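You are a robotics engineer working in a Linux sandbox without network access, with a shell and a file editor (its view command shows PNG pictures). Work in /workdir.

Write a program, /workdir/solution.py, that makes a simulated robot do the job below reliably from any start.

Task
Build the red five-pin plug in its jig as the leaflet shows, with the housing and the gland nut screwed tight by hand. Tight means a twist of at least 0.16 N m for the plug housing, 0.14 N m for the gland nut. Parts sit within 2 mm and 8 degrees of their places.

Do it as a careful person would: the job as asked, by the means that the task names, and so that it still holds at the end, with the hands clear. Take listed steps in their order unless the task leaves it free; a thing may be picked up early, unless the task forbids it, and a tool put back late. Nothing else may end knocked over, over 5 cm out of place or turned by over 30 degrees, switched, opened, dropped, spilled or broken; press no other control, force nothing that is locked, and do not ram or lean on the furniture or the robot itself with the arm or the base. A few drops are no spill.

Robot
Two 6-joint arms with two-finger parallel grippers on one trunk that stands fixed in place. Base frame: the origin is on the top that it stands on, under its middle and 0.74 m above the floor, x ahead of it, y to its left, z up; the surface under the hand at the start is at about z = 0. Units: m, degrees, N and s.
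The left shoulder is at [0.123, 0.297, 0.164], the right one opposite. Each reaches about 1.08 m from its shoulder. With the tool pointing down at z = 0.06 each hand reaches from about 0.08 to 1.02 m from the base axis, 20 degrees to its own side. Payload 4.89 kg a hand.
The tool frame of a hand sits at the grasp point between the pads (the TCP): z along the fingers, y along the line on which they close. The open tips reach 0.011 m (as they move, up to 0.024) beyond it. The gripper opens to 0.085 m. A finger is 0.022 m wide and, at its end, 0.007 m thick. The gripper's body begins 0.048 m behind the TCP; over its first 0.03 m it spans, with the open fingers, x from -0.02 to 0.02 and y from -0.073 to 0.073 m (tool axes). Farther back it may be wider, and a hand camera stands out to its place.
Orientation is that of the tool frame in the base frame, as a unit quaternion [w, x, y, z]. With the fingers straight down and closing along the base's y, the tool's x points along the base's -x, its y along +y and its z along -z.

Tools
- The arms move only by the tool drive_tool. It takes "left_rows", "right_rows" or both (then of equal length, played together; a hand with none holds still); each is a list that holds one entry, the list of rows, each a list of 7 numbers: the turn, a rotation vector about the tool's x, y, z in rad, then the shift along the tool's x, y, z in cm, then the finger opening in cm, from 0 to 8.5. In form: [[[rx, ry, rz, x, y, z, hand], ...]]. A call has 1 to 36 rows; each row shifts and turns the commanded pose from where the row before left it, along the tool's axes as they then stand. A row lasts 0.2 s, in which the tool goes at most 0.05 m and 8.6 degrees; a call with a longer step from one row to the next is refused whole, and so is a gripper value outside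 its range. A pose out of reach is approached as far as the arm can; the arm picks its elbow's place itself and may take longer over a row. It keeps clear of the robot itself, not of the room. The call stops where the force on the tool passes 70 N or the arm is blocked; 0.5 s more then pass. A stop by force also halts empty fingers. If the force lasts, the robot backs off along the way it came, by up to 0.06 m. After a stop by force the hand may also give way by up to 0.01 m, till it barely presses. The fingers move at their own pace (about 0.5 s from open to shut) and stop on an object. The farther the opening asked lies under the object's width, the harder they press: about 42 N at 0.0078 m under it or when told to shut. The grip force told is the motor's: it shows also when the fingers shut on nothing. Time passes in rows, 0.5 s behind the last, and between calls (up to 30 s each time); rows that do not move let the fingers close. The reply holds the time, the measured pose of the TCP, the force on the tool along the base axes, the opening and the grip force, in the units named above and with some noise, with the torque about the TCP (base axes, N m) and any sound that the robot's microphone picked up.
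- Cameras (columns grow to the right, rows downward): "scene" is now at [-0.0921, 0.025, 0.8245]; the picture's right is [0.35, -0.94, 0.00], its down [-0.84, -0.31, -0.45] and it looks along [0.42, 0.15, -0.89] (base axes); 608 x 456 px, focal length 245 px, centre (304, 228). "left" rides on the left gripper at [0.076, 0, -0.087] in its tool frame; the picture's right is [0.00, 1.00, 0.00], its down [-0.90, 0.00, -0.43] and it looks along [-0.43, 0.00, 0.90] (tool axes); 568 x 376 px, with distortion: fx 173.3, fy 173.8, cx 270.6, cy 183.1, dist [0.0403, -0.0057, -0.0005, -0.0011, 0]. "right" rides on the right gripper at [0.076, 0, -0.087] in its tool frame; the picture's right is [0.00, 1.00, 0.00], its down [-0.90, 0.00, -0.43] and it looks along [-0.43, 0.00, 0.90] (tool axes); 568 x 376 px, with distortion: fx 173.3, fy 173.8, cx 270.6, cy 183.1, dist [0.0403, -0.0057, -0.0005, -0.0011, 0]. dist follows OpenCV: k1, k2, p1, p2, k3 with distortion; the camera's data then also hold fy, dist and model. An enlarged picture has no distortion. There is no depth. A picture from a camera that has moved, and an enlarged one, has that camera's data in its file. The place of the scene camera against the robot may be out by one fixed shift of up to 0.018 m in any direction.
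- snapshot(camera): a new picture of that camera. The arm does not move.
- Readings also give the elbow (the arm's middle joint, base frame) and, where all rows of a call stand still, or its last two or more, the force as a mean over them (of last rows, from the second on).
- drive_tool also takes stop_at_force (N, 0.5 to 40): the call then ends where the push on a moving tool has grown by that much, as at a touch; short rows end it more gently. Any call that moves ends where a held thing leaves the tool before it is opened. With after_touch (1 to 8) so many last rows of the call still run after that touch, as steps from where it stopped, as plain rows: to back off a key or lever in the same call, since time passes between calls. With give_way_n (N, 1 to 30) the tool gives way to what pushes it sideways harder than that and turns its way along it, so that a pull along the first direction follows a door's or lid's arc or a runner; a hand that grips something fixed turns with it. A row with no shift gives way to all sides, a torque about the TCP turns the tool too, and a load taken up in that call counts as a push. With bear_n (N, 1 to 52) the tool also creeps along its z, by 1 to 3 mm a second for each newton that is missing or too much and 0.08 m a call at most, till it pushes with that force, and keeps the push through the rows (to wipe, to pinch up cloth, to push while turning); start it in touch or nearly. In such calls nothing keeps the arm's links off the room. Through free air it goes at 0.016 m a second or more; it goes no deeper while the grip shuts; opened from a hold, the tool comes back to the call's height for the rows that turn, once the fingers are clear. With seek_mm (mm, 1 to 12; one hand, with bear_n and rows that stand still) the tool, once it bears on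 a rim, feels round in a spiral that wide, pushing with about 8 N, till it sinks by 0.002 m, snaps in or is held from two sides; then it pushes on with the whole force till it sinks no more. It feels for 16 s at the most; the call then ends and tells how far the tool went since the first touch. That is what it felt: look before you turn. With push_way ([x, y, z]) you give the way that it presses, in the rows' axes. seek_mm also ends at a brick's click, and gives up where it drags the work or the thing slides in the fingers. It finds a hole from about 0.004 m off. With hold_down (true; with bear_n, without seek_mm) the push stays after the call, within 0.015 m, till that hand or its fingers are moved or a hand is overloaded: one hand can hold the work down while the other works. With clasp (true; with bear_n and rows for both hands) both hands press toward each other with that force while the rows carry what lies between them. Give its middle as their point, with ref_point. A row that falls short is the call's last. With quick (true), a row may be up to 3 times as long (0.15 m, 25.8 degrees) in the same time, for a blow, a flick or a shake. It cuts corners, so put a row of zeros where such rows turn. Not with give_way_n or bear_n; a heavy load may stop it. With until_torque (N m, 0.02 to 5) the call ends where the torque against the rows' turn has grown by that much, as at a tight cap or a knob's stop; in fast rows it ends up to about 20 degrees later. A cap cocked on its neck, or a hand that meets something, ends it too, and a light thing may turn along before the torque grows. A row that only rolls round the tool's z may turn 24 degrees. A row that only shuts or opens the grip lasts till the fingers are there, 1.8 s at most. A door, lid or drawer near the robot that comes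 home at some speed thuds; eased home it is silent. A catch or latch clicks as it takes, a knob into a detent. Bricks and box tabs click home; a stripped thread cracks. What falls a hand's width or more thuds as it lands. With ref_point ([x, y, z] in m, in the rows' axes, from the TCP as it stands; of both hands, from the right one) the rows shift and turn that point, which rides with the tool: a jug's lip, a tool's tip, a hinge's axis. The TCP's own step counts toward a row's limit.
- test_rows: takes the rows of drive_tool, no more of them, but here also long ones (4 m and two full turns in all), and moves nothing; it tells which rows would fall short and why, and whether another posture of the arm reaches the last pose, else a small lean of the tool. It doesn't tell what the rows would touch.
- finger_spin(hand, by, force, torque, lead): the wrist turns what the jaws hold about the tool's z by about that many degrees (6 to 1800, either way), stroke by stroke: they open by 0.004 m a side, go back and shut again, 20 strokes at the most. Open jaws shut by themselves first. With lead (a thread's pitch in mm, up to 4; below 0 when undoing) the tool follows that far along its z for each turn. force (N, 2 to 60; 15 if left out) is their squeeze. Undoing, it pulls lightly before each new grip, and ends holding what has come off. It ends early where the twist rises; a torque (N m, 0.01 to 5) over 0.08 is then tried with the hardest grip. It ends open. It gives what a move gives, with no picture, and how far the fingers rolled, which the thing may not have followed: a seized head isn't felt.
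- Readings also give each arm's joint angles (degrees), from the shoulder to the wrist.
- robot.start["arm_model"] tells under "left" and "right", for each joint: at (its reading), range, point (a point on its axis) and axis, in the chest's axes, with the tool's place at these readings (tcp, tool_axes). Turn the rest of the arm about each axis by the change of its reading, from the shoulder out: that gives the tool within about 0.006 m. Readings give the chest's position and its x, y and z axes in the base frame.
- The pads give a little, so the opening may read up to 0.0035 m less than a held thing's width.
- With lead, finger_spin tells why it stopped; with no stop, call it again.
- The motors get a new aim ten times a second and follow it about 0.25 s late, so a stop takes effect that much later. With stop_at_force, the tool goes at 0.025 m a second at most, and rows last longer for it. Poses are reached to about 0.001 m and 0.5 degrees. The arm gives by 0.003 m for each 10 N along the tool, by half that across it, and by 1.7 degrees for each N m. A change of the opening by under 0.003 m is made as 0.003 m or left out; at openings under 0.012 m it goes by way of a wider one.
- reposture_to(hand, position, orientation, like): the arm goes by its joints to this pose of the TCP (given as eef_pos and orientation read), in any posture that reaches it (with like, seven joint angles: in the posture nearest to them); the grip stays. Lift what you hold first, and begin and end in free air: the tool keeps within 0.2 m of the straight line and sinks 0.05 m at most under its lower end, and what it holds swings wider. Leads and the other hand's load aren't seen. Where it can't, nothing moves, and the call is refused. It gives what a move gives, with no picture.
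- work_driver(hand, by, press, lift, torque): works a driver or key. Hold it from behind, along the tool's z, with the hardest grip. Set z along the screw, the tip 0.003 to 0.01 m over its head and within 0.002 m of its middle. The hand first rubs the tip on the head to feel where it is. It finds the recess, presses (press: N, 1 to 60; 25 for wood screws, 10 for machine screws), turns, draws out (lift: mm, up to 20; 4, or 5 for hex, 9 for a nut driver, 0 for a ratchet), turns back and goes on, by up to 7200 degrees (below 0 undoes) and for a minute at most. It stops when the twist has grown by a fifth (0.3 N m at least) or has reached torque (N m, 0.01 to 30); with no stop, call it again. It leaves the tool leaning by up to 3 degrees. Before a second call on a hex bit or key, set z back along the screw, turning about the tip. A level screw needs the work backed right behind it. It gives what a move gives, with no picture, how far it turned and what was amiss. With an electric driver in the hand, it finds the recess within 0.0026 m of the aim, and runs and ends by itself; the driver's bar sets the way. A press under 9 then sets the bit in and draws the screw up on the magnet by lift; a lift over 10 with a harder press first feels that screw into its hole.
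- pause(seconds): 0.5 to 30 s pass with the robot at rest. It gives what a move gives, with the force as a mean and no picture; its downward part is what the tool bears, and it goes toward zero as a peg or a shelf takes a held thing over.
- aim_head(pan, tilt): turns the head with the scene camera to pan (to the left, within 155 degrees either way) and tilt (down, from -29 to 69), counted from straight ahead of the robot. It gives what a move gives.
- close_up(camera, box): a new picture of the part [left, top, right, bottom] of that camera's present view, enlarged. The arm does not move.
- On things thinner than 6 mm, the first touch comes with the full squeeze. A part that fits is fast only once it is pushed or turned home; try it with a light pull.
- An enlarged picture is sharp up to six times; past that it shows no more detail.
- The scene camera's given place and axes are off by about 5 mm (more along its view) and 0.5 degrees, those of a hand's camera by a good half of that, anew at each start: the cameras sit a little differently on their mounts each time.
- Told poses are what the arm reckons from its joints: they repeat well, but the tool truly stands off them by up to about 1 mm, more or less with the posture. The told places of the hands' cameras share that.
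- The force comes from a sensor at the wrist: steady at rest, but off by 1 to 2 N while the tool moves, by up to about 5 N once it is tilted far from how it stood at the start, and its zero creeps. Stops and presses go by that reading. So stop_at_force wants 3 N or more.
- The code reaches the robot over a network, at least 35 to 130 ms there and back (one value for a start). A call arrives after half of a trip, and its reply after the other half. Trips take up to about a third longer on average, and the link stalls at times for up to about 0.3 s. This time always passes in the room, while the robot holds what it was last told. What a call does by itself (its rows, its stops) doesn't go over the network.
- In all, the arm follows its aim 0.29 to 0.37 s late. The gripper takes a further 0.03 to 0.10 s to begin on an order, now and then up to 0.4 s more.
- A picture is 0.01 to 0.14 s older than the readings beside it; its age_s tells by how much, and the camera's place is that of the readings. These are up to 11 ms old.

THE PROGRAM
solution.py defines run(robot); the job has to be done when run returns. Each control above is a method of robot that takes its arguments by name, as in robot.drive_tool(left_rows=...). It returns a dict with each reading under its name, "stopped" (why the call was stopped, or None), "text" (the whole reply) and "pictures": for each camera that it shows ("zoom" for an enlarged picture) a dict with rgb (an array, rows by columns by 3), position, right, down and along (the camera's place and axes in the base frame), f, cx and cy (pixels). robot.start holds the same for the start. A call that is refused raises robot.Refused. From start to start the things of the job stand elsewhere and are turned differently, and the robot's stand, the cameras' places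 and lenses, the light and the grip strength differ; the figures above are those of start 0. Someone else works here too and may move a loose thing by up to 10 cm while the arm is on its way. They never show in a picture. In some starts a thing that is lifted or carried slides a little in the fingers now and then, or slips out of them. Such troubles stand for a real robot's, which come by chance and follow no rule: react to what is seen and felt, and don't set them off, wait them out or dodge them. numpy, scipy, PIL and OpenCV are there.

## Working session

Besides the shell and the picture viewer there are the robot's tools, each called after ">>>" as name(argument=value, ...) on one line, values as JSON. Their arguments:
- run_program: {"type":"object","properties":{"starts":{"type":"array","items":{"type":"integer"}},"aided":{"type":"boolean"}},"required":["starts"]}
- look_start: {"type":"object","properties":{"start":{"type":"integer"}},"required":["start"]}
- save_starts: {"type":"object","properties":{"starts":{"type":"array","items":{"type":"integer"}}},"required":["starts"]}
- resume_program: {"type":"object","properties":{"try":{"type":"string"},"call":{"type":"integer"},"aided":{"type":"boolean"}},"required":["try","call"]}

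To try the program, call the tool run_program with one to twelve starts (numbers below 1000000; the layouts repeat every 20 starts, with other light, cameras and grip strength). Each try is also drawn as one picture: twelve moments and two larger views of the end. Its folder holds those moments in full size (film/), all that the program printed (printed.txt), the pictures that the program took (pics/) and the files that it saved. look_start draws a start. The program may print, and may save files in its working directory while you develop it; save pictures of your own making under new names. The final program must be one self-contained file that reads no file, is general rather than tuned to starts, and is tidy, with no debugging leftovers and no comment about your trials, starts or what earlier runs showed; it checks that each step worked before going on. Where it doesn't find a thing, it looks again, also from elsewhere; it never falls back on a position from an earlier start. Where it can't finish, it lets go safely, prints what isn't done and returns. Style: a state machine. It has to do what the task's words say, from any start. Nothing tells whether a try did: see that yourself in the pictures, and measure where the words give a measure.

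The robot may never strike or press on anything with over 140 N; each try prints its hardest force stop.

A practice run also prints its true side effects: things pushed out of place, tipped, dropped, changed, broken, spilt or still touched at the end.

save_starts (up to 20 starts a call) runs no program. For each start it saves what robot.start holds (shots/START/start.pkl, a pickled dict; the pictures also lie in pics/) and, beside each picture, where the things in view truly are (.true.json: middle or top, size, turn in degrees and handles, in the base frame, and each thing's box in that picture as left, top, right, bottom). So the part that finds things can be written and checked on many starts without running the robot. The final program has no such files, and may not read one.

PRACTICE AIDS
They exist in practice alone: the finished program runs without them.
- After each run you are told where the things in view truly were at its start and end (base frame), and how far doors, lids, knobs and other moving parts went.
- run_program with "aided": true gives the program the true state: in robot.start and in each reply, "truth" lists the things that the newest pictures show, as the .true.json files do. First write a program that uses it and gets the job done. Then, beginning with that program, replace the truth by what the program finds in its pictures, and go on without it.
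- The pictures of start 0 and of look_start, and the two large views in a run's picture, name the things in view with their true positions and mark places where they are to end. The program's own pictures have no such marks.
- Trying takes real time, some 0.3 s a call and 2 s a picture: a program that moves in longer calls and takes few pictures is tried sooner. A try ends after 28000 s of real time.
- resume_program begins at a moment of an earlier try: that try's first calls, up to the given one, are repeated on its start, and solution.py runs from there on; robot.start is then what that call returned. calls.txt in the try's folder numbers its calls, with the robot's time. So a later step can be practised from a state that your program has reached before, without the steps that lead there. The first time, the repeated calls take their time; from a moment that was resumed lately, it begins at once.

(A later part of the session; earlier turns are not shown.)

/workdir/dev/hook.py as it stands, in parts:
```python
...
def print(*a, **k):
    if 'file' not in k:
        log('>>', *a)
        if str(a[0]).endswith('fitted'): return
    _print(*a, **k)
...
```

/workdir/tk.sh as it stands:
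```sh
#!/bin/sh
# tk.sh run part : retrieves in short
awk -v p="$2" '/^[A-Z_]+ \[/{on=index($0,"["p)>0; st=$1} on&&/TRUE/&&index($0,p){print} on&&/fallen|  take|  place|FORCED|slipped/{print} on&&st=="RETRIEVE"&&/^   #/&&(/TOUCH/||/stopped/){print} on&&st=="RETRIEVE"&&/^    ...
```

>>> run_program(starts=[140,141,142,143,144,145,146,147,148,149,150,151])

```text
start 140: the program ran to its end; ended at 671 s after 334 calls; force stops 0; side effects: none; picture: runs/047_start140/film.png
truly, at the start (base frame, m): plug shroud middle [0.316, 0.352, 0.031], turned -99.0 degrees; pin retainer middle [0.373, -0.035, 0.01], turned -78.0 degrees; gasket middle [0.234, 0.367, 0.007], turned -99.0 degrees; cable seal middle [0.386, -0.099, 0.013], turned -78.0 degrees; clamp ring middle [0.397, -0.15, 0.01], turned -78.0 degrees; plug housing middle [0.329, 0.436, 0.036], turned -99.0 degrees; gland nut middle [0.248, 0.453, 0.017], turned -99.0 degrees; five-pin plug leaflet middle [0.588, 0.102, 0.133], turned -94.0 degrees; gland tray middle [0.384, -0.089, 0.007], turned -78.0 degrees; housing tray middle [0.283, 0.401, 0.007], turned -99.0 degrees; pin holder middle [0.135, 0.109, 0.014], turned -76.0 degrees
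truly, at the end (base frame, m): plug shroud middle [0.298, 0.15, 0.039], turned -89.0 degrees; gasket middle [0.3, 0.15, 0.052], turned -99.0 degrees; cable seal middle [0.3, 0.15, 0.118], turned -77.0 degrees; plug housing middle [0.3, 0.15, 0.087], turned -100.0 degrees; gland nut middle [0.3, 0.15, 0.123], turned -105.0 degrees; scorched tier middle [0.38, -0.39, 0.021], turned -90.0 degrees; housing tray middle [0.283, 0.401, 0.007], turned -99.0 degrees; gland tray middle [0.384, -0.089, 0.007], turned -78.0 degrees; tower lid middle [0.275, -0.39, 0.007], turned -90.0 degrees; socket tier middle [0.38, -0.49, 0.021], turned -90.0 degrees; charger tier middle [0.275, -0.49, 0.015], turned -90.0 degrees; electric cross screwdriver middle [0.339, 0.92, 0.159], turned -90.0 degrees
The plug is built.
real 1326 s, pictures 53

start 141: the program ran to its end; ended at 609 s after 280 calls; force stops 0; side effects: none; picture: runs/047_start141/film.png
truly, at the start (base frame, m): plug shroud middle [0.397, 0.157, 0.031], turned -103.0 degrees; pin retainer middle [0.449, -0.138, 0.01], turned -100.0 degrees; gasket middle [0.317, 0.176, 0.007], turned -103.0 degrees; cable seal middle [0.438, -0.202, 0.013], turned -100.0 degrees; clamp ring middle [0.429, -0.253, 0.01], turned -100.0 degrees; plug housing middle [0.416, 0.24, 0.036], turned -103.0 degrees; gland nut middle [0.337, 0.261, 0.017], turned -103.0 degrees; five-pin plug leaflet middle [0.622, -0.003, 0.133], turned -90.0 degrees; tower leaflet middle [0.614, -0.78, 0.133], turned -90.0 degrees; scorched tier middle [0.38, -0.54, 0.021], turned -90.0 degrees; gland tray middle [0.44, -0.192, 0.007], turned -100.0 degrees; housing tray middle [0.367, 0.208, 0.007], turned -103.0 degrees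; socket tier middle [0.38, -0.64, 0.021], turned -90.0 degrees
truly, at the end (base frame, m): plug shroud middle [0.298, 0.0, 0.039], turned -90.0 degrees; pin retainer middle [0.3, -0.001, 0.071], turned -90.0 degrees; gasket middle [0.3, 0.0, 0.052], turned -102.0 degrees; cable seal middle [0.3, -0.001, 0.118], turned -101.0 degrees; clamp ring middle [0.3, -0.001, 0.124], turned -99.0 degrees; plug housing middle [0.3, 0.0, 0.087], turned -104.0 degrees; gland nut middle [0.3, 0.0, 0.123], turned -103.0 degrees; scorched tier middle [0.38, -0.54, 0.021], turned -90.0 degrees; tower lid middle [0.275, -0.54, 0.007], turned -90.0 degrees; housing tray middle [0.367, 0.208, 0.007], turned -103.0 degrees; pin holder middle [0.203, -0.205, 0.014], turned -122.0 degrees; gland tray middle [0.44, -0.192, 0.007], turned -100.0 degrees; socket tier middle [0.38, -0.64, 0.021], turned -90.0 degrees; charger tier middle [0.275, -0.64, 0.015], turned -90.0 degrees; electric cross screwdriver middle [0.339, 0.77, 0.159], turned -90.0 degrees; way bar (green end pushed in: it drives in; red: o middle [0.334, 0.77, 0.108], slid to 0.005 (shut -0.005, open 0.005)
truly, parts that move: way bar (green end pushed in: it drives in; red: o slides from -5 (shut) to 5 (open) mm: 5 at the start, 5 to 5 on the way, 5 at the end
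The plug is built.
real 1194 s, pictures 55

start 142: the program ran to its end; ended at 654 s after 302 calls; force stops 0; side effects: none; picture: runs/047_start142/film.png
truly, at the start (base frame, m): plug shroud middle [0.292, 0.161, 0.031], turned -63.0 degrees; pin retainer middle [0.358, -0.177, 0.01], turned -92.0 degrees; gasket middle [0.218, 0.124, 0.007], turned -63.0 degrees; cable seal middle [0.355, -0.242, 0.013], turned -92.0 degrees; clamp ring middle [0.354, -0.294, 0.01], turned -92.0 degrees; plug housing middle [0.253, 0.236, 0.036], turned -63.0 degrees; gland nut middle [0.178, 0.202, 0.017], turned -63.0 degrees; five-pin plug leaflet middle [0.579, -0.029, 0.133], turned -92.0 degrees; scorched tier middle [0.38, -0.54, 0.021], turned -90.0 degrees; socket tier middle [0.38, -0.64, 0.021], turned -90.0 degrees; tower lid middle [0.275, -0.54, 0.007], turned -90.0 degrees; gland tray middle [0.356, -0.232, 0.007], turned -92.0 degrees; charger tier middle [0.275, -0.64, 0.015], turned -90.0 degrees; tower leaflet middle [0.614, -0.78, 0.133], turned -90.0 degrees; housing tray middle [0.236, 0.181, 0.007], turned -63.0 degrees
truly, at the end (base frame, m): plug shroud middle [0.298, 0.0, 0.039], turned -92.0 degrees; pin retainer middle [0.3, 0.0, 0.071], turned -92.0 degrees; gasket middle [0.299, -0.001, 0.052], turned -68.0 degrees; cable seal middle [0.3, -0.001, 0.118], turned -95.0 degrees; clamp ring middle [0.3, 0.0, 0.124], turned -115.0 degrees; plug housing middle [0.3, 0.0, 0.087], turned -65.0 degrees; gland nut middle [0.3, 0.0, 0.123], turned -65.0 degrees; scorched tier middle [0.38, -0.54, 0.021], turned -90.0 degrees; gland tray middle [0.356, -0.232, 0.007], turned -92.0 degrees; tower lid middle [0.275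, -0.54, 0.007], turned -90.0 degrees; housing tray middle [0.236, 0.181, 0.007], turned -63.0 degrees; socket tier middle [0.38, -0.64, 0.021], turned -90.0 degrees; charger tier middle [0.275, -0.64, 0.015], turned -90.0 degrees; pin holder middle [0.202, -0.145, 0.014], turned -78.0 degrees; electric cross screwdriver middle [0.339, 0.77, 0.159], turned -90.0 degrees; way bar (green end pushed in: it drives in; red: o middle [0.334, 0.77, 0.108], slid to 0.005 (shut -0.005, open 0.005)
truly, parts that move: way bar (green end pushed in: it drives in; red: o slides from -5 (shut) to 5 (open) mm: 5 at the start, 5 to 5 on the way, 5 at the end
gasket: slipped out of the fingers
The plug is built.
real 1224 s, pictures 59

start 143: the program ran to its end; ended at 638 s after 335 calls; force stops 0; side effects: none; picture: runs/047_start143/film.png
truly, at the start (base frame, m): plug shroud middle [0.315, 0.295, 0.031], turned -77.0 degrees; pin retainer middle [0.316, -0.045, 0.01], turned -88.0 degrees; gasket middle [0.235, 0.276, 0.007], turned -77.0 degrees; cable seal middle [0.319, -0.11, 0.013], turned -88.0 degrees; clamp ring middle [0.321, -0.162, 0.01], turned -88.0 degrees; plug housing middle [0.295, 0.377, 0.036], turned -77.0 degrees; gland nut middle [0.214, 0.361, 0.017], turned -77.0 degrees; five-pin plug leaflet middle [0.512, 0.086, 0.133], turned -91.0 degrees; gland tray middle [0.318, -0.1, 0.007], turned -88.0 degrees; housing tray middle [0.266, 0.327, 0.007], turned -77.0 degrees; scorched tier middle [0.28, -0.44, 0.021], turned -90.0 degrees
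truly, at the end (base frame, m): plug shroud middle [0.198, 0.1, 0.039], turned -89.0 degrees; pin retainer middle [0.2, 0.1, 0.071], turned -89.0 degrees; gasket middle [0.2, 0.1, 0.052], turned -79.0 degrees; cable seal middle [0.2, 0.101, 0.118], turned -88.0 degrees; clamp ring middle [0.2, 0.101, 0.124], turned -73.0 degrees; plug housing middle [0.2, 0.1, 0.087], turned -76.0 degrees; gland nut middle [0.2, 0.1, 0.123], turned -76.0 degrees; scorched tier middle [0.28, -0.44, 0.021], turned -90.0 degrees; housing tray middle [0.266, 0.327, 0.007], turned -77.0 degrees; gland tray middle [0.318, -0.1, 0.007], turned -88.0 degrees; tower lid middle [0.175, -0.44, 0.007], turned -90.0 degrees; socket tier middle [0.28, -0.54, 0.021], turned -90.0 degrees; pin holder middle [0.122, -0.093, 0.014], turned -68.0 degrees; charger tier middle [0.175, -0.54, 0.015], turned -90.0 degrees
The plug is built.
real 1244 s, pictures 56

start 144: the program ran to its end; ended at 625 s after 302 calls; force stops 0; side effects: none; picture: runs/047_start144/film.png
truly, at the start (base frame, m): plug shroud middle [0.286, 0.244, 0.031], turned -120.0 degrees; pin retainer middle [0.285, -0.085, 0.01], turned -122.0 degrees; gasket middle [0.214, 0.286, 0.007], turned -120.0 degrees; cable seal middle [0.25, -0.14, 0.013], turned -122.0 degrees; clamp ring middle [0.223, -0.184, 0.01], turned -122.0 degrees; plug housing middle [0.327, 0.318, 0.036], turned -120.0 degrees; gland nut middle [0.258, 0.362, 0.017], turned -120.0 degrees; five-pin plug leaflet middle [0.532, 0.161, 0.133], turned -93.0 degrees; gland tray middle [0.256, -0.132, 0.007], turned -122.0 degrees; scorched tier middle [0.33, -0.44, 0.021], turned -90.0 degrees
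truly, at the end (base frame, m): plug shroud middle [0.248, 0.1, 0.039], turned -91.0 degrees; gasket middle [0.25, 0.099, 0.052], turned -124.0 degrees; cable seal middle [0.25, 0.099, 0.118], turned -120.0 degrees; clamp ring middle [0.249, 0.099, 0.124], turned -122.0 degrees; plug housing middle [0.25, 0.1, 0.087], turned -119.0 degrees; gland nut middle [0.25, 0.1, 0.123], turned -122.0 degrees; scorched tier middle [0.33, -0.44, 0.021], turned -90.0 degrees; gland tray middle [0.256, -0.132, 0.007], turned -122.0 degrees; tower lid middle [0.225, -0.44, 0.007], turned -90.0 degrees; housing tray middle [0.272, 0.302, 0.007], turned -120.0 degrees; socket tier middle [0.33, -0.54, 0.021], turned -90.0 degrees; charger tier middle [0.225, -0.54, 0.015], turned -90.0 degrees; electric cross screwdriver middle [0.289, 0.87, 0.159], turned -90.0 degrees; five-pin plug leaflet middle [0.532, 0.161, 0.133], turned -93.0 degrees
The plug is built.
real 1210 s, pictures 53

start 145: the program ran to its end; ended at 626 s after 287 calls; force stops 0; side effects: none; picture: runs/047_start145/film.png
truly, at the start (base frame, m): plug shroud middle [0.332, 0.246, 0.031], turned -113.0 degrees; pin retainer middle [0.323, -0.095, 0.01], turned -73.0 degrees; gasket middle [0.256, 0.279, 0.007], turned -113.0 degrees; cable seal middle [0.342, -0.157, 0.013], turned -73.0 degrees; clamp ring middle [0.358, -0.207, 0.01], turned -73.0 degrees; plug housing middle [0.364, 0.324, 0.036], turned -113.0 degrees; gland nut middle [0.29, 0.359, 0.017], turned -113.0 degrees; five-pin plug leaflet middle [0.573, 0.143, 0.133], turned -91.0 degrees; gland tray middle [0.339, -0.147, 0.007], turned -73.0 degrees; housing tray middle [0.311, 0.301, 0.007], turned -113.0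 degrees
truly, at the end (base frame, m): plug shroud middle [0.298, 0.1, 0.039], turned -90.0 degrees; pin retainer middle [0.3, 0.1, 0.071], turned -89.0 degrees; gasket middle [0.3, 0.1, 0.052], turned -125.0 degrees; cable seal middle [0.3, 0.1, 0.118], turned -133.0 degrees; plug housing middle [0.3, 0.1, 0.087], turned -112.0 degrees; gland nut middle [0.3, 0.1, 0.123], turned -112.0 degrees; scorched tier middle [0.38, -0.44, 0.021], turned -90.0 degrees; gland tray middle [0.339, -0.147, 0.007], turned -73.0 degrees; tower lid middle [0.275, -0.44, 0.007], turned -90.0 degrees; housing tray middle [0.311, 0.301, 0.007], turned -113.0 degrees; socket tier middle [0.38, -0.54, 0.021], turned -90.0 degrees; charger tier middle [0.275, -0.54, 0.015], turned -90.0 degrees; electric cross screwdriver middle [0.339, 0.87, 0.159], turned -90.0 degrees
The plug is built.
real 1196 s, pictures 53

start 146: the program ran to its end; ended at 642 s after 298 calls; force stops 0; side effects: none; picture: runs/047_start146/film.png
truly, at the start (base frame, m): plug shroud middle [0.3, 0.163, 0.031], turned -93.0 degrees; pin retainer middle [0.385, -0.144, 0.01], turned -91.0 degrees; gasket middle [0.218, 0.168, 0.007], turned -93.0 degrees; cable seal middle [0.384, -0.209, 0.013], turned -91.0 degrees; clamp ring middle [0.384, -0.261, 0.01], turned -91.0 degrees; plug housing middle [0.304, 0.248, 0.036], turned -93.0 degrees; gland nut middle [0.222, 0.255, 0.017], turned -93.0 degrees; five-pin plug leaflet middle [0.593, -0.033, 0.133], turned -94.0 degrees; scorched tier middle [0.38, -0.54, 0.021], turned -90.0 degrees; socket tier middle [0.38, -0.64, 0.021], turned -90.0 degrees; tower lid middle [0.275, -0.54, 0.007], turned -90.0 degrees; charger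 tier middle [0.275, -0.64, 0.015], turned -90.0 degrees; tower leaflet middle [0.614, -0.78, 0.133], turned -90.0 degrees; gland tray middle [0.384, -0.199, 0.007], turned -91.0 degrees; housing tray middle [0.262, 0.208, 0.007], turned -93.0 degrees; tower foot middle [0.305, -0.78, 0.07], turned -90.0 degrees
truly, at the end (base frame, m): plug shroud middle [0.298, 0.0, 0.039], turned -90.0 degrees; pin retainer middle [0.3, 0.0, 0.071], turned -90.0 degrees; gasket middle [0.3, -0.001, 0.052], turned -94.0 degrees; cable seal middle [0.301, -0.001, 0.118], turned -95.0 degrees; clamp ring middle [0.301, 0.0, 0.124], turned -93.0 degrees; plug housing middle [0.3, 0.0, 0.087], turned -93.0 degrees; gland nut middle [0.3, 0.0, 0.123], turned -93.0 degrees; scorched tier middle [0.38, -0.54, 0.021], turned -90.0 degrees; tower lid middle [0.275, -0.54, 0.007], turned -90.0 degrees; gland tray middle [0.384, -0.199, 0.007], turned -91.0 degrees; housing tray middle [0.262, 0.208, 0.007], turned -93.0 degrees; pin holder middle [0.213, -0.187, 0.014], turned -108.0 degrees; socket tier middle [0.38, -0.64, 0.021], turned -90.0 degrees; charger tier middle [0.275, -0.64, 0.015], turned -90.0 degrees; electric cross screwdriver middle [0.339, 0.77, 0.159], turned -90.0 degrees; way bar (green end pushed in: it drives in; red: o middle [0.334, 0.77, 0.108], slid to 0.005 (shut -0.005, open 0.005)
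truly, parts that move: way bar (green end pushed in: it drives in; red: o slides from -5 (shut) to 5 (open) mm: 5 at the start, 5 to 5 on the way, 5 at the end
The plug is built.
real 1216 s, pictures 57

start 147: the program ran to its end; ended at 624 s after 281 calls; force stops 0; side effects: none; picture: runs/047_start147/film.png
truly, at the start (base frame, m): plug shroud middle [0.278, 0.161, 0.031], turned -75.0 degrees; pin retainer middle [0.369, -0.129, 0.01], turned -92.0 degrees; gasket middle [0.198, 0.14, 0.007], turned -75.0 degrees; cable seal middle [0.367, -0.194, 0.013], turned -92.0 degrees; clamp ring middle [0.365, -0.246, 0.01], turned -92.0 degrees; plug housing middle [0.255, 0.243, 0.036], turned -75.0 degrees; gland nut middle [0.175, 0.224, 0.017], turned -75.0 degrees; five-pin plug leaflet middle [0.572, 0.051, 0.133], turned -94.0 degrees; scorched tier middle [0.38, -0.54, 0.021], turned -90.0 degrees; socket tier middle [0.38, -0.64, 0.021], turned -90.0 degrees; tower leaflet middle [0.614, -0.78, 0.133], turned -90.0 degrees; gland tray middle [0.367, -0.184, 0.007], turned -92.0 degrees; charger tier middle [0.275, -0.64, 0.015], turned -90.0 degrees
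truly, at the end (base frame, m): plug shroud middle [0.298, 0.0, 0.039], turned -90.0 degrees; pin retainer middle [0.3, -0.001, 0.071], turned -90.0 degrees; gasket middle [0.3, -0.001, 0.052], turned -76.0 degrees; cable seal middle [0.3, -0.001, 0.118], turned -105.0 degrees; clamp ring middle [0.3, -0.001, 0.124], turned -106.0 degrees; plug housing middle [0.3, 0.0, 0.087], turned -75.0 degrees; gland nut middle [0.3, 0.0, 0.123], turned -75.0 degrees; scorched tier middle [0.38, -0.54, 0.021], turned -90.0 degrees; tower lid middle [0.275, -0.54, 0.007], turned -90.0 degrees; gland tray middle [0.367, -0.184, 0.007], turned -92.0 degrees; housing tray middle [0.227, 0.192, 0.007], turned -75.0 degrees; socket tier middle [0.38, -0.64, 0.021], turned -90.0 degrees; charger tier middle [0.275, -0.64, 0.015], turned -90.0 degrees; electric cross screwdriver middle [0.339, 0.77, 0.159], turned -90.0 degrees; pin holder middle [0.168, -0.147, 0.014], turned -76.0 degrees
The plug is built.
real 1276 s, pictures 53

start 148: the program ran to its end; ended at 609 s after 295 calls; force stops 0; side effects: none; picture: runs/047_start148/film.png
truly, at the start (base frame, m): plug shroud middle [0.331, 0.216, 0.031], turned -62.0 degrees; pin retainer middle [0.282, -0.194, 0.01], turned -74.0 degrees; gasket middle [0.257, 0.178, 0.007], turned -62.0 degrees; cable seal middle [0.301, -0.256, 0.013], turned -74.0 degrees; clamp ring middle [0.315, -0.306, 0.01], turned -74.0 degrees; thick earth pin middle [0.153, -0.051, 0.038], turned -93.0 degrees; plug housing middle [0.29, 0.291, 0.036], turned -62.0 degrees; gland nut middle [0.216, 0.255, 0.017], turned -62.0 degrees; five-pin plug leaflet middle [0.602, 0.079, 0.133], turned -92.0 degrees; gland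 tray middle [0.298, -0.247, 0.007], turned -74.0 degrees
truly, at the end (base frame, m): plug shroud middle [0.298, 0.0, 0.039], turned -91.0 degrees; gasket middle [0.3, 0.0, 0.052], turned -62.0 degrees; cable seal middle [0.3, -0.001, 0.118], turned -72.0 degrees; clamp ring middle [0.299, -0.001, 0.124], turned -73.0 degrees; plug housing middle [0.3, 0.0, 0.087], turned -64.0 degrees; gland nut middle [0.3, 0.0, 0.123], turned -63.0 degrees; scorched tier middle [0.38, -0.54, 0.021], turned -90.0 degrees; gland tray middle [0.298, -0.247, 0.007], turned -74.0 degrees; housing tray middle [0.274, 0.235, 0.007], turned -62.0 degrees; tower lid middle [0.275, -0.54, 0.007], turned -90.0 degrees; socket tier middle [0.38, -0.64, 0.021], turned -90.0 degrees; charger tier middle [0.275, -0.64, 0.015], turned -90.0 degrees; electric cross screwdriver middle [0.339, 0.77, 0.159], turned -90.0 degrees; way bar (green end pushed in: it drives in; red: o middle [0.334, 0.77, 0.108], slid to 0.005 (shut -0.005, open 0.005)
truly, parts that move: way bar (green end pushed in: it drives in; red: o slides from -5 (shut) to 5 (open) mm: 5 at the start, 5 to 5 on the way, 5 at the end
The plug is built.
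real 1133 s, pictures 56

start 149: the program ran to its end; ended at 620 s after 265 calls; force stops 0; side effects: none; picture: runs/047_start149/film.png
truly, at the start (base frame, m): plug shroud middle [0.318, 0.169, 0.031], turned -117.0 degrees; pin retainer middle [0.338, -0.13, 0.01], turned -78.0 degrees; gasket middle [0.245, 0.208, 0.007], turned -117.0 degrees; cable seal middle [0.351, -0.194, 0.013], turned -78.0 degrees; clamp ring middle [0.362, -0.245, 0.01], turned -78.0 degrees; plug housing middle [0.357, 0.245, 0.036], turned -117.0 degrees; gland nut middle [0.285, 0.286, 0.017], turned -117.0 degrees; five-pin plug leaflet middle [0.59, 0.021, 0.133], turned -83.0 degrees; scorched tier middle [0.38, -0.54, 0.021], turned -90.0 degrees; tower leaflet middle [0.614, -0.78, 0.133], turned -90.0 degrees; socket tier middle [0.38, -0.64, 0.021], turned -90.0 degrees; housing tray middle [0.302, 0.226, 0.007], turned -117.0 degrees
truly, at the end (base frame, m): plug shroud middle [0.298, 0.0, 0.039], turned -90.0 degrees; pin retainer middle [0.3, -0.001, 0.071], turned -90.0 degrees; gasket middle [0.3, -0.001, 0.052], turned -116.0 degrees; cable seal middle [0.3, 0.0, 0.118], turned -109.0 degrees; clamp ring middle [0.299, -0.001, 0.124], turned -64.0 degrees; plug housing middle [0.3, 0.0, 0.087], turned -118.0 degrees; gland nut middle [0.3, 0.0, 0.123], turned -118.0 degrees; scorched tier middle [0.38, -0.54, 0.021], turned -90.0 degrees; housing tray middle [0.302, 0.226, 0.007], turned -117.0 degrees; tower lid middle [0.275, -0.54, 0.007], turned -90.0 degrees; gland tray middle [0.349, -0.184, 0.007], turned -78.0 degrees; pin holder middle [0.213, -0.196, 0.014], turned -84.0 degrees; socket tier middle [0.38, -0.64,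 0.021], turned -90.0 degrees; charger tier middle [0.275, -0.64, 0.015], turned -90.0 degrees; electric cross screwdriver middle [0.339, 0.77, 0.159], turned -90.0 degrees
The plug is built.
real 1214 s, pictures 53

start 150: the program ran to its end; ended at 599 s after 281 calls; force stops 0; side effects: none; picture: runs/047_start150/film.png
truly, at the start (base frame, m): plug shroud middle [0.282, 0.185, 0.031], turned -108.0 degrees; pin retainer middle [0.391, -0.164, 0.01], turned -99.0 degrees; gasket middle [0.204, 0.212, 0.007], turned -108.0 degrees; cable seal middle [0.382, -0.228, 0.013], turned -99.0 degrees; clamp ring middle [0.374, -0.28, 0.01], turned -99.0 degrees; plug housing middle [0.308, 0.266, 0.036], turned -108.0 degrees; gland nut middle [0.231, 0.295, 0.017], turned -108.0 degrees; five-pin plug leaflet middle [0.574, 0.076, 0.133], turned -93.0 degrees; scorched tier middle [0.38, -0.54, 0.021], turned -90.0 degrees; gland tray middle [0.383, -0.218, 0.007], turned -99.0 degrees; socket tier middle [0.38, -0.64, 0.021], turned -90.0 degrees; tower leaflet middle [0.614, -0.78, 0.133], turned -90.0 degrees
truly, at the end (base frame, m): plug shroud middle [0.298, 0.0, 0.039], turned -89.0 degrees; pin retainer middle [0.299, 0.0, 0.071], turned -89.0 degrees; gasket middle [0.3, -0.001, 0.052], turned -106.0 degrees; cable seal middle [0.3, 0.0, 0.118], turned -99.0 degrees; clamp ring middle [0.3, 0.0, 0.124], turned -99.0 degrees; plug housing middle [0.3, 0.0, 0.087], turned -108.0 degrees; gland nut middle [0.3, 0.0, 0.123], turned -108.0 degrees; scorched tier middle [0.38, -0.54, 0.021], turned -90.0 degrees; tower lid middle [0.275, -0.54, 0.007], turned -90.0 degrees; housing tray middle [0.257, 0.239, 0.007],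 turned -108.0 degrees; gland tray middle [0.383, -0.218, 0.007], turned -99.0 degrees; pin holder middle [0.203, -0.177, 0.014], turned -111.0 degrees; socket tier middle [0.38, -0.64, 0.021], turned -90.0 degrees; charger tier middle [0.275, -0.64, 0.015], turned -90.0 degrees; electric cross screwdriver middle [0.339, 0.77, 0.159], turned -90.0 degrees; way bar (green end pushed in: it drives in; red: o middle [0.334, 0.77, 0.108], slid to 0.005 (shut -0.005, open 0.005)
truly, parts that move: way bar (green end pushed in: it drives in; red: o slides from -5 (shut) to 5 (open) mm: 5 at the start, 5 to 5 on the way, 5 at the end
The plug is built.
real 1172 s, pictures 53

start 151: the program ran to its end; ended at 740 s after 339 calls; force stops 0; side effects: none; picture: runs/047_start151/film.png
truly, at the start (base frame, m): plug shroud middle [0.245, 0.161, 0.031], turned -67.0 degrees; pin retainer middle [0.322, -0.137, 0.01], turned -96.0 degrees; gasket middle [0.169, 0.129, 0.007], turned -67.0 degrees; cable seal middle [0.315, -0.202, 0.013], turned -96.0 degrees; clamp ring middle [0.31, -0.254, 0.01], turned -96.0 degrees; plug housing middle [0.211, 0.239, 0.036], turned -67.0 degrees; gland nut middle [0.134, 0.209, 0.017], turned -67.0 degrees; five-pin plug leaflet middle [0.54, 0.049, 0.133], turned -99.0 degrees; scorched tier middle [0.33, -0.54, 0.021], turned -90.0 degrees; tower leaflet middle [0.564, -0.78, 0.133], turned -90.0 degrees; socket tier middle [0.33, -0.64, 0.021], turned -90.0 degrees
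truly, at the end (base frame, m): plug shroud middle [0.248, 0.0, 0.039], turned -90.0 degrees; pin retainer middle [0.25, 0.0, 0.071], turned -90.0 degrees; gasket middle [0.25, 0.0, 0.052], turned -65.0 degrees; cable seal middle [0.25, 0.0, 0.118], turned -112.0 degrees; clamp ring middle [0.25, 0.0, 0.124], turned -84.0 degrees; plug housing middle [0.25, 0.0, 0.087], turned -66.0 degrees; gland nut middle [0.25, 0.0, 0.123], turned -67.0 degrees; scorched tier middle [0.33, -0.54, 0.021], turned -90.0 degrees; tower lid middle [0.225, -0.54, 0.007], turned -90.0 degrees; gland tray middle [0.316, -0.192, 0.007], turned -96.0 degrees; socket tier middle [0.33, -0.64, 0.021], turned -90.0 degrees; housing tray middle [0.191, 0.184, 0.007], turned -67.0 degrees; charger tier middle [0.225, -0.64, 0.015], turned -90.0 degrees; electric cross screwdriver middle [0.289, 0.77, 0.159], turned -90.0 degrees
The plug is built.
real 1422 s, pictures 64
```

```bash
cd /workdir; python3 dev/sum.py 047; grep -il "leant" runs/047_*/*.txt; ./tk.sh runs/047_start140 ring | tail -8; ./tk.sh runs/047_start145 ring | tail -5
```

```text
047_start140 shroud:sapcli~rv | gasket:sa(30)pclirv | earth pin:sa(15)pclirv | thin pin:sa(15)pclirv | thin pin:sa(30)pclirv | retainer:sapcli~rv | gland nut:sa(15)pclirwv | The plug is built.
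047_start141 gasket:sapclirvPv | thin pin:sa(15)pclirv | The plug is built.
047_start142 shroud:saapclirv | gasket:sapcXsseapclirv | gland nut:sa(15)pclirwv | The plug is built.
047_start143 gasket:sa(30)pclirv | earth pin:ssapclirv | housing:sa(15)pclirwv | clamp ring:sapaapclirv | gland nut:sa(30)pclirwv | The plug is built.
047_start144 gasket:sa(30)pclirv | gland nut:sa(15)pclirwv | The plug is built.
047_start145 gland nut:sa(15)pclirwv | The plug is built.
047_start146 gasket:sapclirvPv | housing:saaapclirwv | gland nut:sa(15)pclirwv | The plug is built.
047_start147 retainer:sapcli~rv | gland nut:sa(15)pclirwv | The plug is built.
047_start148 shroud:sapcli~rv | cable seal:sapassapclirv | gland nut:sa(15)pclirwv | The plug is built.
047_start149 retainer:sapcli~rv | The plug is built.
047_start150 gland nut:sa(15)pclirwv | The plug is built.
047_start151 earth pin:sasssasssssapclirv | retainer:ssssapcli~rv | housing:sa(15)pclirwv | gland nut:sa(15)pclirwv | The plug is built.awk: fatal: cannot open file `/workdir/runs/runs/047_start140/log.txt' for reading: No such file or directory
awk: fatal: cannot open file `/workdir/runs/runs/047_start145/log.txt' for reading: No such file or directory
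```

View /workdir/runs/047_start140/film.png

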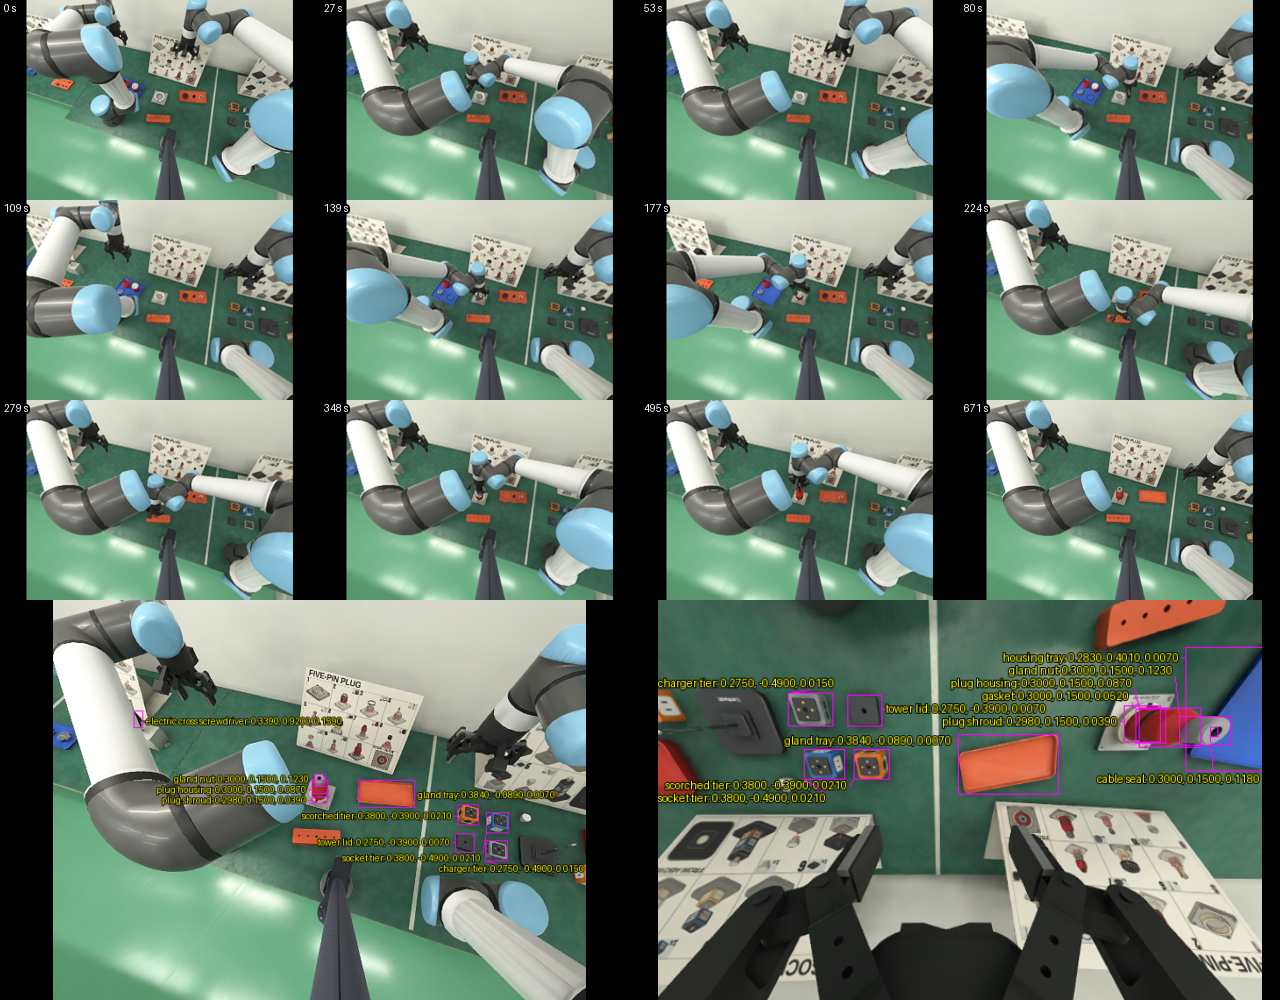

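```bash
cd /workdir; cat lg.sh; grep -n "^[A-Z]" runs/047_start151/log.txt | sed -n 20,50p; awk '/^SEARCH \[earth/{f=1} /^PICK \[earth/{f=0} f' runs/047_start151/log.txt | grep -v "miss\|#.*drive" | cut -c1-170 | head -90
```

```text
#!/bin/sh
# lg.sh run from to [n]
sed -n "/$2/,/$3/p" /workdir/runs/$1*/log.txt | grep -v "miss .*deg $\|tier\|tower\|tray\|holder\|leaflet\|screwdr" | sed 's/ real.*//; s/; the commanded.*//; s/.s line, as far.*//; s/^ *//; s/ Tz -*0.0[0-9]*//' | cut -c1-${5:-150} | head -${4:-60}
163:INSPECT [gasket] #91 real 357 cpu 47
170:SEARCH [earth pin] #93 real 363 cpu 49
171:APPROACH [earth pin] #93 real 363 cpu 49
178:SEARCH [earth pin] #97 real 379 cpu 51
186:SEARCH [earth pin] #100 real 392 cpu 55
195:SEARCH [earth pin] #104 real 408 cpu 58
196:APPROACH [earth pin] #104 real 408 cpu 58
203:SEARCH [earth pin] #108 real 422 cpu 59
208:SEARCH [earth pin] #111 real 439 cpu 63
216:SEARCH [earth pin] #115 real 455 cpu 67
220:SEARCH [earth pin] #118 real 466 cpu 69
231:SEARCH [earth pin] #122 real 481 cpu 72
232:APPROACH [earth pin] #122 real 481 cpu 72
241:PICK [earth pin] #125 real 490 cpu 74
249:CARRY [earth pin] #129 real 499 cpu 74
252:LINE_UP [earth pin] #131 real 504 cpu 74
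256:INSERT [earth pin] #132 real 508 cpu 76
262:RELEASE [earth pin] #135 real 522 cpu 76
266:INSPECT [earth pin] #137 real 525 cpu 76
273:SEARCH [thin pin] #139 real 528 cpu 77
274:APPROACH [thin pin] #139 real 528 cpu 77
281:PICK [thin pin] #142 real 534 cpu 78
287:CARRY [thin pin] #145 real 541 cpu 78
290:LINE_UP [thin pin] #147 real 546 cpu 79
294:INSERT [thin pin] #148 real 549 cpu 80
300:RELEASE [thin pin] #151 real 563 cpu 80
304:INSPECT [thin pin] #153 real 566 cpu 80
311:SEARCH [thin pin] #155 real 569 cpu 81
312:APPROACH [thin pin] #155 real 569 cpu 81
319:PICK [thin pin] #158 real 576 cpu 82
325:CARRY [thin pin] #161 real 582 cpu 82
SEARCH [earth pin] #93 real 363 cpu 49
APPROACH [earth pin] #93 real 363 cpu 49
      plan right heading 0 lean 0 shorts 0
   picture p024 at [207.7  77.2  62. ]
SEARCH [earth pin] #97 real 379 cpu 51
   picture p025 at [207.7  77.2   0. ]
      seen housing 2.20 [207.9 238.9   4. ] yaw 0.0 tilt 0.0
      seen gland nut 2.36 [130.9 209.2   4. ] yaw 0.0 tilt 0.0
      seen thin pin 2.09 [104.6 -74.3   4. ] yaw 0.0 tilt 0.0
      seen thin pin 2.06 [121.1 -99.5   4. ] yaw 0.0 tilt 0.0
SEARCH [earth pin] #100 real 392 cpu 55
   picture p026 at [160.  260.1   0. ]
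      seen housing 2.45 [209.5 238.6   4. ] yaw 0.0 tilt 0.0
      seen gland nut 2.40 [132.  208.4   4. ] yaw 0.0 tilt 0.0
      seen earth pin 1.52 [208.1  77.6   4. ] yaw 0.0 tilt 0.0
SEARCH [earth pin] #104 real 408 cpu 58
APPROACH [earth pin] #104 real 408 cpu 58
      plan right heading 0 lean 0 shorts 0
   picture p027 at [208.1  77.6  62. ]
SEARCH [earth pin] #108 real 422 cpu 59
   picture p028 at [208.1  77.6   0. ]
      seen gland nut 2.35 [132.4 207.1   4. ] yaw 0.0 tilt 0.0
SEARCH [earth pin] #111 real 439 cpu 63
   picture p029 at [160.  260.1   0. ]
      seen housing 2.42 [209.5 238.1   4. ] yaw 0.0 tilt 0.0
      seen gland nut 2.38 [132.1 207.7   4. ] yaw 0.0 tilt 0.0
SEARCH [earth pin] #115 real 455 cpu 67
   picture p030 at [360.  260.1   0. ]
SEARCH [earth pin] #118 real 466 cpu 69
   picture p031 at [ 153.6 -150.    54. ]
      seen thin pin 2.39 [106.5 -74.1   4. ] yaw 0.0 tilt 0.0
      seen earth pin 2.23 [ 139.2 -124.4    4. ] yaw 0.0 tilt 0.0
      seen thin pin 2.36 [122.9 -99.2   4. ] yaw 0.0 tilt 0.0
      seen thin pin 2.18 [ 155.5 -149.6    4. ] yaw 0.0 tilt 0.0
      seen thin pin 2.12 [ 171.8 -174.7    4. ] yaw 0.0 tilt 0.0
SEARCH [earth pin] #122 real 481 cpu 72
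APPROACH [earth pin] #122 real 481 cpu 72
      plan right heading -15 lean 0 shorts 0
   picture p032 at [ 139.2 -124.4   62. ]
      seen thin pin 2.30 [ 171.9 -173.9    4. ] yaw 0.0 tilt 0.0
      seen thin pin 2.26 [123.4 -98.8   4. ] yaw 0.0 tilt 0.0
      seen thin pin 2.21 [ 155.8 -149.     4. ] yaw 0.0 tilt 0.0
      seen earth pin 2.05 [ 139.7 -123.9    4. ] yaw 0.0 tilt 0.0
```

```bash
cd /workdir; awk '/^SEARCH \[cable/{f=1} /^CARRY \[cable/{f=0} f' runs/047_start148/log.txt | grep -v "miss" | cut -c1-170 | head -60; echo; awk '/^SEARCH \[clamp/{f=1} /^CARRY \[clamp/{f=0} f' runs/047_start143/log.txt | grep -v "miss" | cut -c1-170 | head -60
```

```text
SEARCH [cable seal] #211 real 766 cpu 78
APPROACH [cable seal] #211 real 766 cpu 78
   #212 409s drive l [340.5 379.4 329.9] gap 85.3 F [-0.7, -1.2, -0.6] Tz 0.01  
      plan right heading 0 lean 0 shorts 0
   #214 412s drive r [ 300.1 -256.9  101.1] gap 85.3 F [-0.9, -0.4, 0.6] Tz 0.0  
   picture p045 at [ 300.2 -256.7   13.3]
      seen cable seal 2.29 [ 301.  -256.5    4. ] yaw 0.0 tilt 0.0
PICK [cable seal] #215 real 777 cpu 79
      take right [ 301.  -256.5   38.8] h 0 pitch 0 roll 0 shorts 0
   #216 415s drive r [ 301.3 -256.8  100.8] gap 34.0 F [-0.9, -0.9, 0.4] Tz 0.0  
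   #217 419s drive r [ 301.2 -256.1   38.7] gap 34.0 F [-0.7, -0.9, 0.5] Tz 0.01  
   #218 420s drive r [ 301.2 -256.1   38.7] gap 17.3 F [-0.7, -1.0, 0.2] Tz 0.01  
   #219 421s drive r [ 301.2 -256.1   38.7] gap 34.0 F [-0.7, -0.9, 0.0] Tz 0.01  
   #220 422s drive r [ 300.9 -256.1  100.7] gap 34.0 F [-0.5, -0.5, -0.1] Tz 0.01  
APPROACH [cable seal] #220 real 788 cpu 79
      plan right heading -15 lean 0 shorts 0
   #222 424s drive r [ 301.  -256.    99.6] gap 85.3 F [-0.6, -1.2, 0.1] Tz 0.03  
   picture p046 at [ 301.  -256.5   13.3]
SEARCH [cable seal] #223 real 792 cpu 79
   #225 428s drive r [ 350.8 -257.5  340. ] gap 85.3 F [0.1, -0.5, 0.0] Tz -0.01  
   picture p047 at [ 301.  -256.5    0. ]
      seen clamp ring 2.48 [ 314.5 -306.6    4. ] yaw 0.0 tilt 0.0
      seen cable seal 2.14 [ 292.9 -177.6    4. ] yaw 0.0 tilt 0.0
SEARCH [cable seal] #226 real 799 cpu 82
APPROACH [cable seal] #226 real 799 cpu 82
      plan right heading -15 lean 0 shorts 0
   #228 433s drive r [ 292.5 -177.6  100.4] gap 85.3 F [-0.6, -1.0, -0.3] Tz -0.01  
   picture p048 at [ 292.9 -177.6   13.3]
      seen cable seal 2.37 [ 293.9 -177.4    4. ] yaw 0.0 tilt 0.0
PICK [cable seal] #229 real 806 cpu 82
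      take right [ 293.9 -177.4   38.8] h -15 pitch 0 roll 0 shorts 0
   #230 435s drive r [ 293.7 -177.6  100.2] gap 34.0 F [-0.3, -1.6, 0.1] Tz 0.0  
   #231 439s drive r [ 294.4 -177.3   39.4] gap 34.0 F [-0.6, -1.7, -0.1] Tz 0.02  
   #232 440s drive r [ 294.3 -177.3   39.3] gap 20.0 F [-0.6, -1.8, -0.3] Tz 0.03  

SEARCH [clamp ring] #276 real 924 cpu 95
APPROACH [clamp ring] #276 real 924 cpu 95
      plan right heading 0 lean 0 shorts 0
   #278 473s drive r [ 318.6 -164.   101.4] gap 85.3 F [0.0, -0.1, 0.3] Tz -0.01  
   picture p049 at [ 319.4 -163.3   10.2]
      seen clamp ring 2.36 [ 320.9 -162.4    4. ] yaw 0.0 tilt 0.0
PICK [clamp ring] #279 real 932 cpu 96
      take right [ 320.9 -162.4   32.5] h 0 pitch 0 roll 0 shorts 0
   #280 475s drive r [ 320.5 -162.9  101.7] gap 40.8 F [-0.9, -0.2, 0.3] Tz -0.02  
   #281 476s drive r [ 321.4 -161.7  100.6] gap 40.8 F [-0.6, 0.6, 0.5] Tz -0.02  
   #282 477s drive r [ 320.5 -163.   100.7] gap 40.8 F [-0.1, 0.8, 0.3] Tz -0.02  
   #283 482s drive r [ 320.6 -162.1   32.6] gap 40.8 F [-0.6, 0.4, -0.1] Tz -0.02  
   #284 483s drive r [ 320.6 -162.1   32.6] gap 0.0 F [-0.7, 0.4, -0.3] Tz -0.02  
   #285 484s drive r [ 320.6 -162.1   32.6] gap 40.5 F [-0.6, 0.3, -0.2] Tz -0.02  
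   #286 485s drive r [ 320.3 -162.6  100.8] gap 40.5 F [-0.3, -0.1, 0.0] Tz -0.02  
APPROACH [clamp ring] #286 real 944 cpu 96
      plan right heading -15 lean 0 shorts 0
   #288 487s drive r [ 320.9 -162.   100.5] gap 84.8 F [-0.5, 0.8, 0.7] Tz -0.02  
   picture p050 at [ 320.9 -162.4   10.2]
      seen clamp ring 2.27 [ 321.7 -111.3    4. ] yaw 0.0 tilt 0.0
APPROACH [clamp ring] #289 real 949 cpu 98
      plan right heading -15 lean 0 shorts 0
   #291 491s drive r [ 321.7 -111.5  100.4] gap 84.8 F [-0.8, 0.5, 0.1] Tz -0.01  
   picture p051 at [ 321.7 -111.3   10.2]
      seen clamp ring 2.37 [ 321.5 -111.4    4. ] yaw 0.0 tilt 0.0
PICK [clamp ring] #292 real 954 cpu 99
      take right [ 321.5 -111.4   32.5] h -15 pitch 0 roll 0 shorts 0
   #293 493s drive r [ 321.7 -111.7  100.3] gap 40.5 F [-0.6, 0.3, 0.3] Tz 0.0  
   #294 497s drive r [ 321.7 -111.5   32.6] gap 40.5 F [-0.6, 0.4, 0.0] Tz -0.01  
   #295 498s drive r [ 321.8 -111.5   32.3] gap 25.9 F [-0.6, 0.6, 2.5] Tz -0.01  
```

```bash
cd /workdir; python3 -m pyflakes final.py 2>&1 | head; python3 -m pycodestyle --max-line-length=120 final.py 2>&1 | head; awk 'length>120{print FILENAME":"FNR": "length}' src/*.py; python3 - <<'E'
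import ast,re,collections
src=open('/workdir/final.py').read(); t=ast.parse(src)
words=collections.Counter(re.findall(r'[A-Za-z_][A-Za-z_0-9]*',src))
for n in ast.walk(t):
    if isinstance(n,(ast.FunctionDef,ast.ClassDef)) and words[n.name]<2: print('unused def',n.name)
    if isinstance(n,ast.Attribute) and isinstance(n.ctx,ast.Store) and not any(isinstance(m,ast.Attribute) and isinstance(m.ctx,ast.Load) and m.attr==n.attr for m in ast.walk(t)): print('unused attr',n.attr,n.lineno)
    if isinstance(n,ast.FunctionDef):
        st={m.id for m in ast.walk(n) if isinstance(m,ast.Name) and isinstance(m.ctx,ast.Store)}|{a.arg for a in n.args.args}
        ld={m.id for m in ast.walk(n) if isinstance(m,ast.Name) and isinstance(m.ctx,ast.Load)}
        u=st-ld-{'_','self'}
        if u: print('unused var',n.name,u)
        top={m.name for m in t.body if isinstance(m,(ast.FunctionDef,ast.ClassDef))}
        if st&top: print('shadow',n.name,st&top)
for n in t.body:
    if isinstance(n,ast.Assign):
        for m in ast.walk(n):
            if isinstance(m,ast.Name) and isinstance(m.ctx,ast.Store) and words[m.id]<2: print('unused const',m.id)
E
cat dev/force.py; grep -n "\.match(" final.py
```

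```text
python3.13: No module named pyflakes
python3.13: No module named pycodestyle
src/b_shapes.py:152: 125
src/b_shapes.py:160: 125
src/b_shapes.py:162: 123
src/c_vision.py:236: 121
src/c_vision.py:253: 124
src/c_vision.py:282: 126
src/c_vision.py:299: 121
src/c_vision.py:324: 123
src/d_arm.py:89: 121
src/e_bench.py:28: 125
src/e_bench.py:52: 130
src/e_bench.py:53: 123
src/e_bench.py:62: 136
src/e_bench.py:113: 121
src/f_job.py:50: 123
src/f_job.py:243: 122
src/f_job.py:437: 125
src/f_job.py:447: 123
src/f_job.py:449: 129
src/f_job.py:457: 128
src/f_job.py:504: 123
src/f_job.py:615: 129
shadow fit_pose {'apart'}
shadow distinct {'apart'}
unused var line_up {'support'}
shadow line_up {'pads'}
def _carry(self):
    arm = self.arm
    seed = int(abs(self.robot.start['left_eef_pos'][0] * 1e4 + self.robot.start['pictures']['scene']['f'] * 100))
    rnd = G.setdefault('rnd', np.random.default_rng(seed))
    n = len(self.fitted)
    if G.get('step') == n or rnd.random() > DROP[n]: G['step'] = n; return _real_carry(self)
    G['step'] = n; shape = self.step.shape
    lift = max(self.assembly_top(arm) + 20, self.CARRY) - self.seat(arm)[2, 3]
    way = self.way(arm, arm.aim, shift(z=lift) @ self.placings(arm, self.held)[0], self.held)
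    if rnd.random() < NEAR:
        entry = self.assembly_top(arm) + 4 - self.seat(arm)[2, 3]
        p = shift(*rnd.normal(0, 5, 2), min(lift, entry + rnd.uniform(3, 30))) @ self.placings(arm, self.held)[0]
        arm.move(*way, p @ turn(y=rnd.normal(0, 6), x=rnd.normal(0, 4))); arm.grip(85); arm.move(shift(z=30) @ p)
    elif rnd.random() < TUMBLE and shape not in (GASKET, RETAINER) and not isinstance(shape, Pin):
        p = between(way[0], way[-1], rnd.uniform(0.3, 0.7))
        arm.move(way[0], shift(z=25) @ p @ turn(y=rnd.choice([-40, 40]), x=rnd.uniform(-30, 30))); arm.grip(85)
        arm.move(shift(z=25) @ p)
    else:
        rows = [row for t in way for row in arm.rows_to(t, 35, 8)] + arm.rest_rows(2)
        k = int(rnd.integers(3, len(rows) - 1)); arm.opening = 85
        rows = rows[:k + 2]
        for r in rows[k:]: r[6] = 8.5
        arm.drive(rows); arm.accept_pose()
    arm.grip(0); log('FORCED drop')
    return self.lost
DROP = [.6, .6, .5, .3, .3, .3, .3, .6, .6, .6, .6, .6]; TUMBLE = .4; NEAR = .5
_real_carry = Job.carry; Job.carry = _carry
480:                weights, offsets = edges.match(change @ slope, slack)
486:        support = np.concatenate([edges.match(change @ slope, 0.2)[0] for edges, slope in zip(found, slopes)]).mean()
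494:        return edges.match(np.zeros(len(edges.points)), 0.25)[0].sum() / max(len(edges.points), 1)
659:        matches = [edges.match(np.zeros(len(edges.points)), slack) for edges in found]
```

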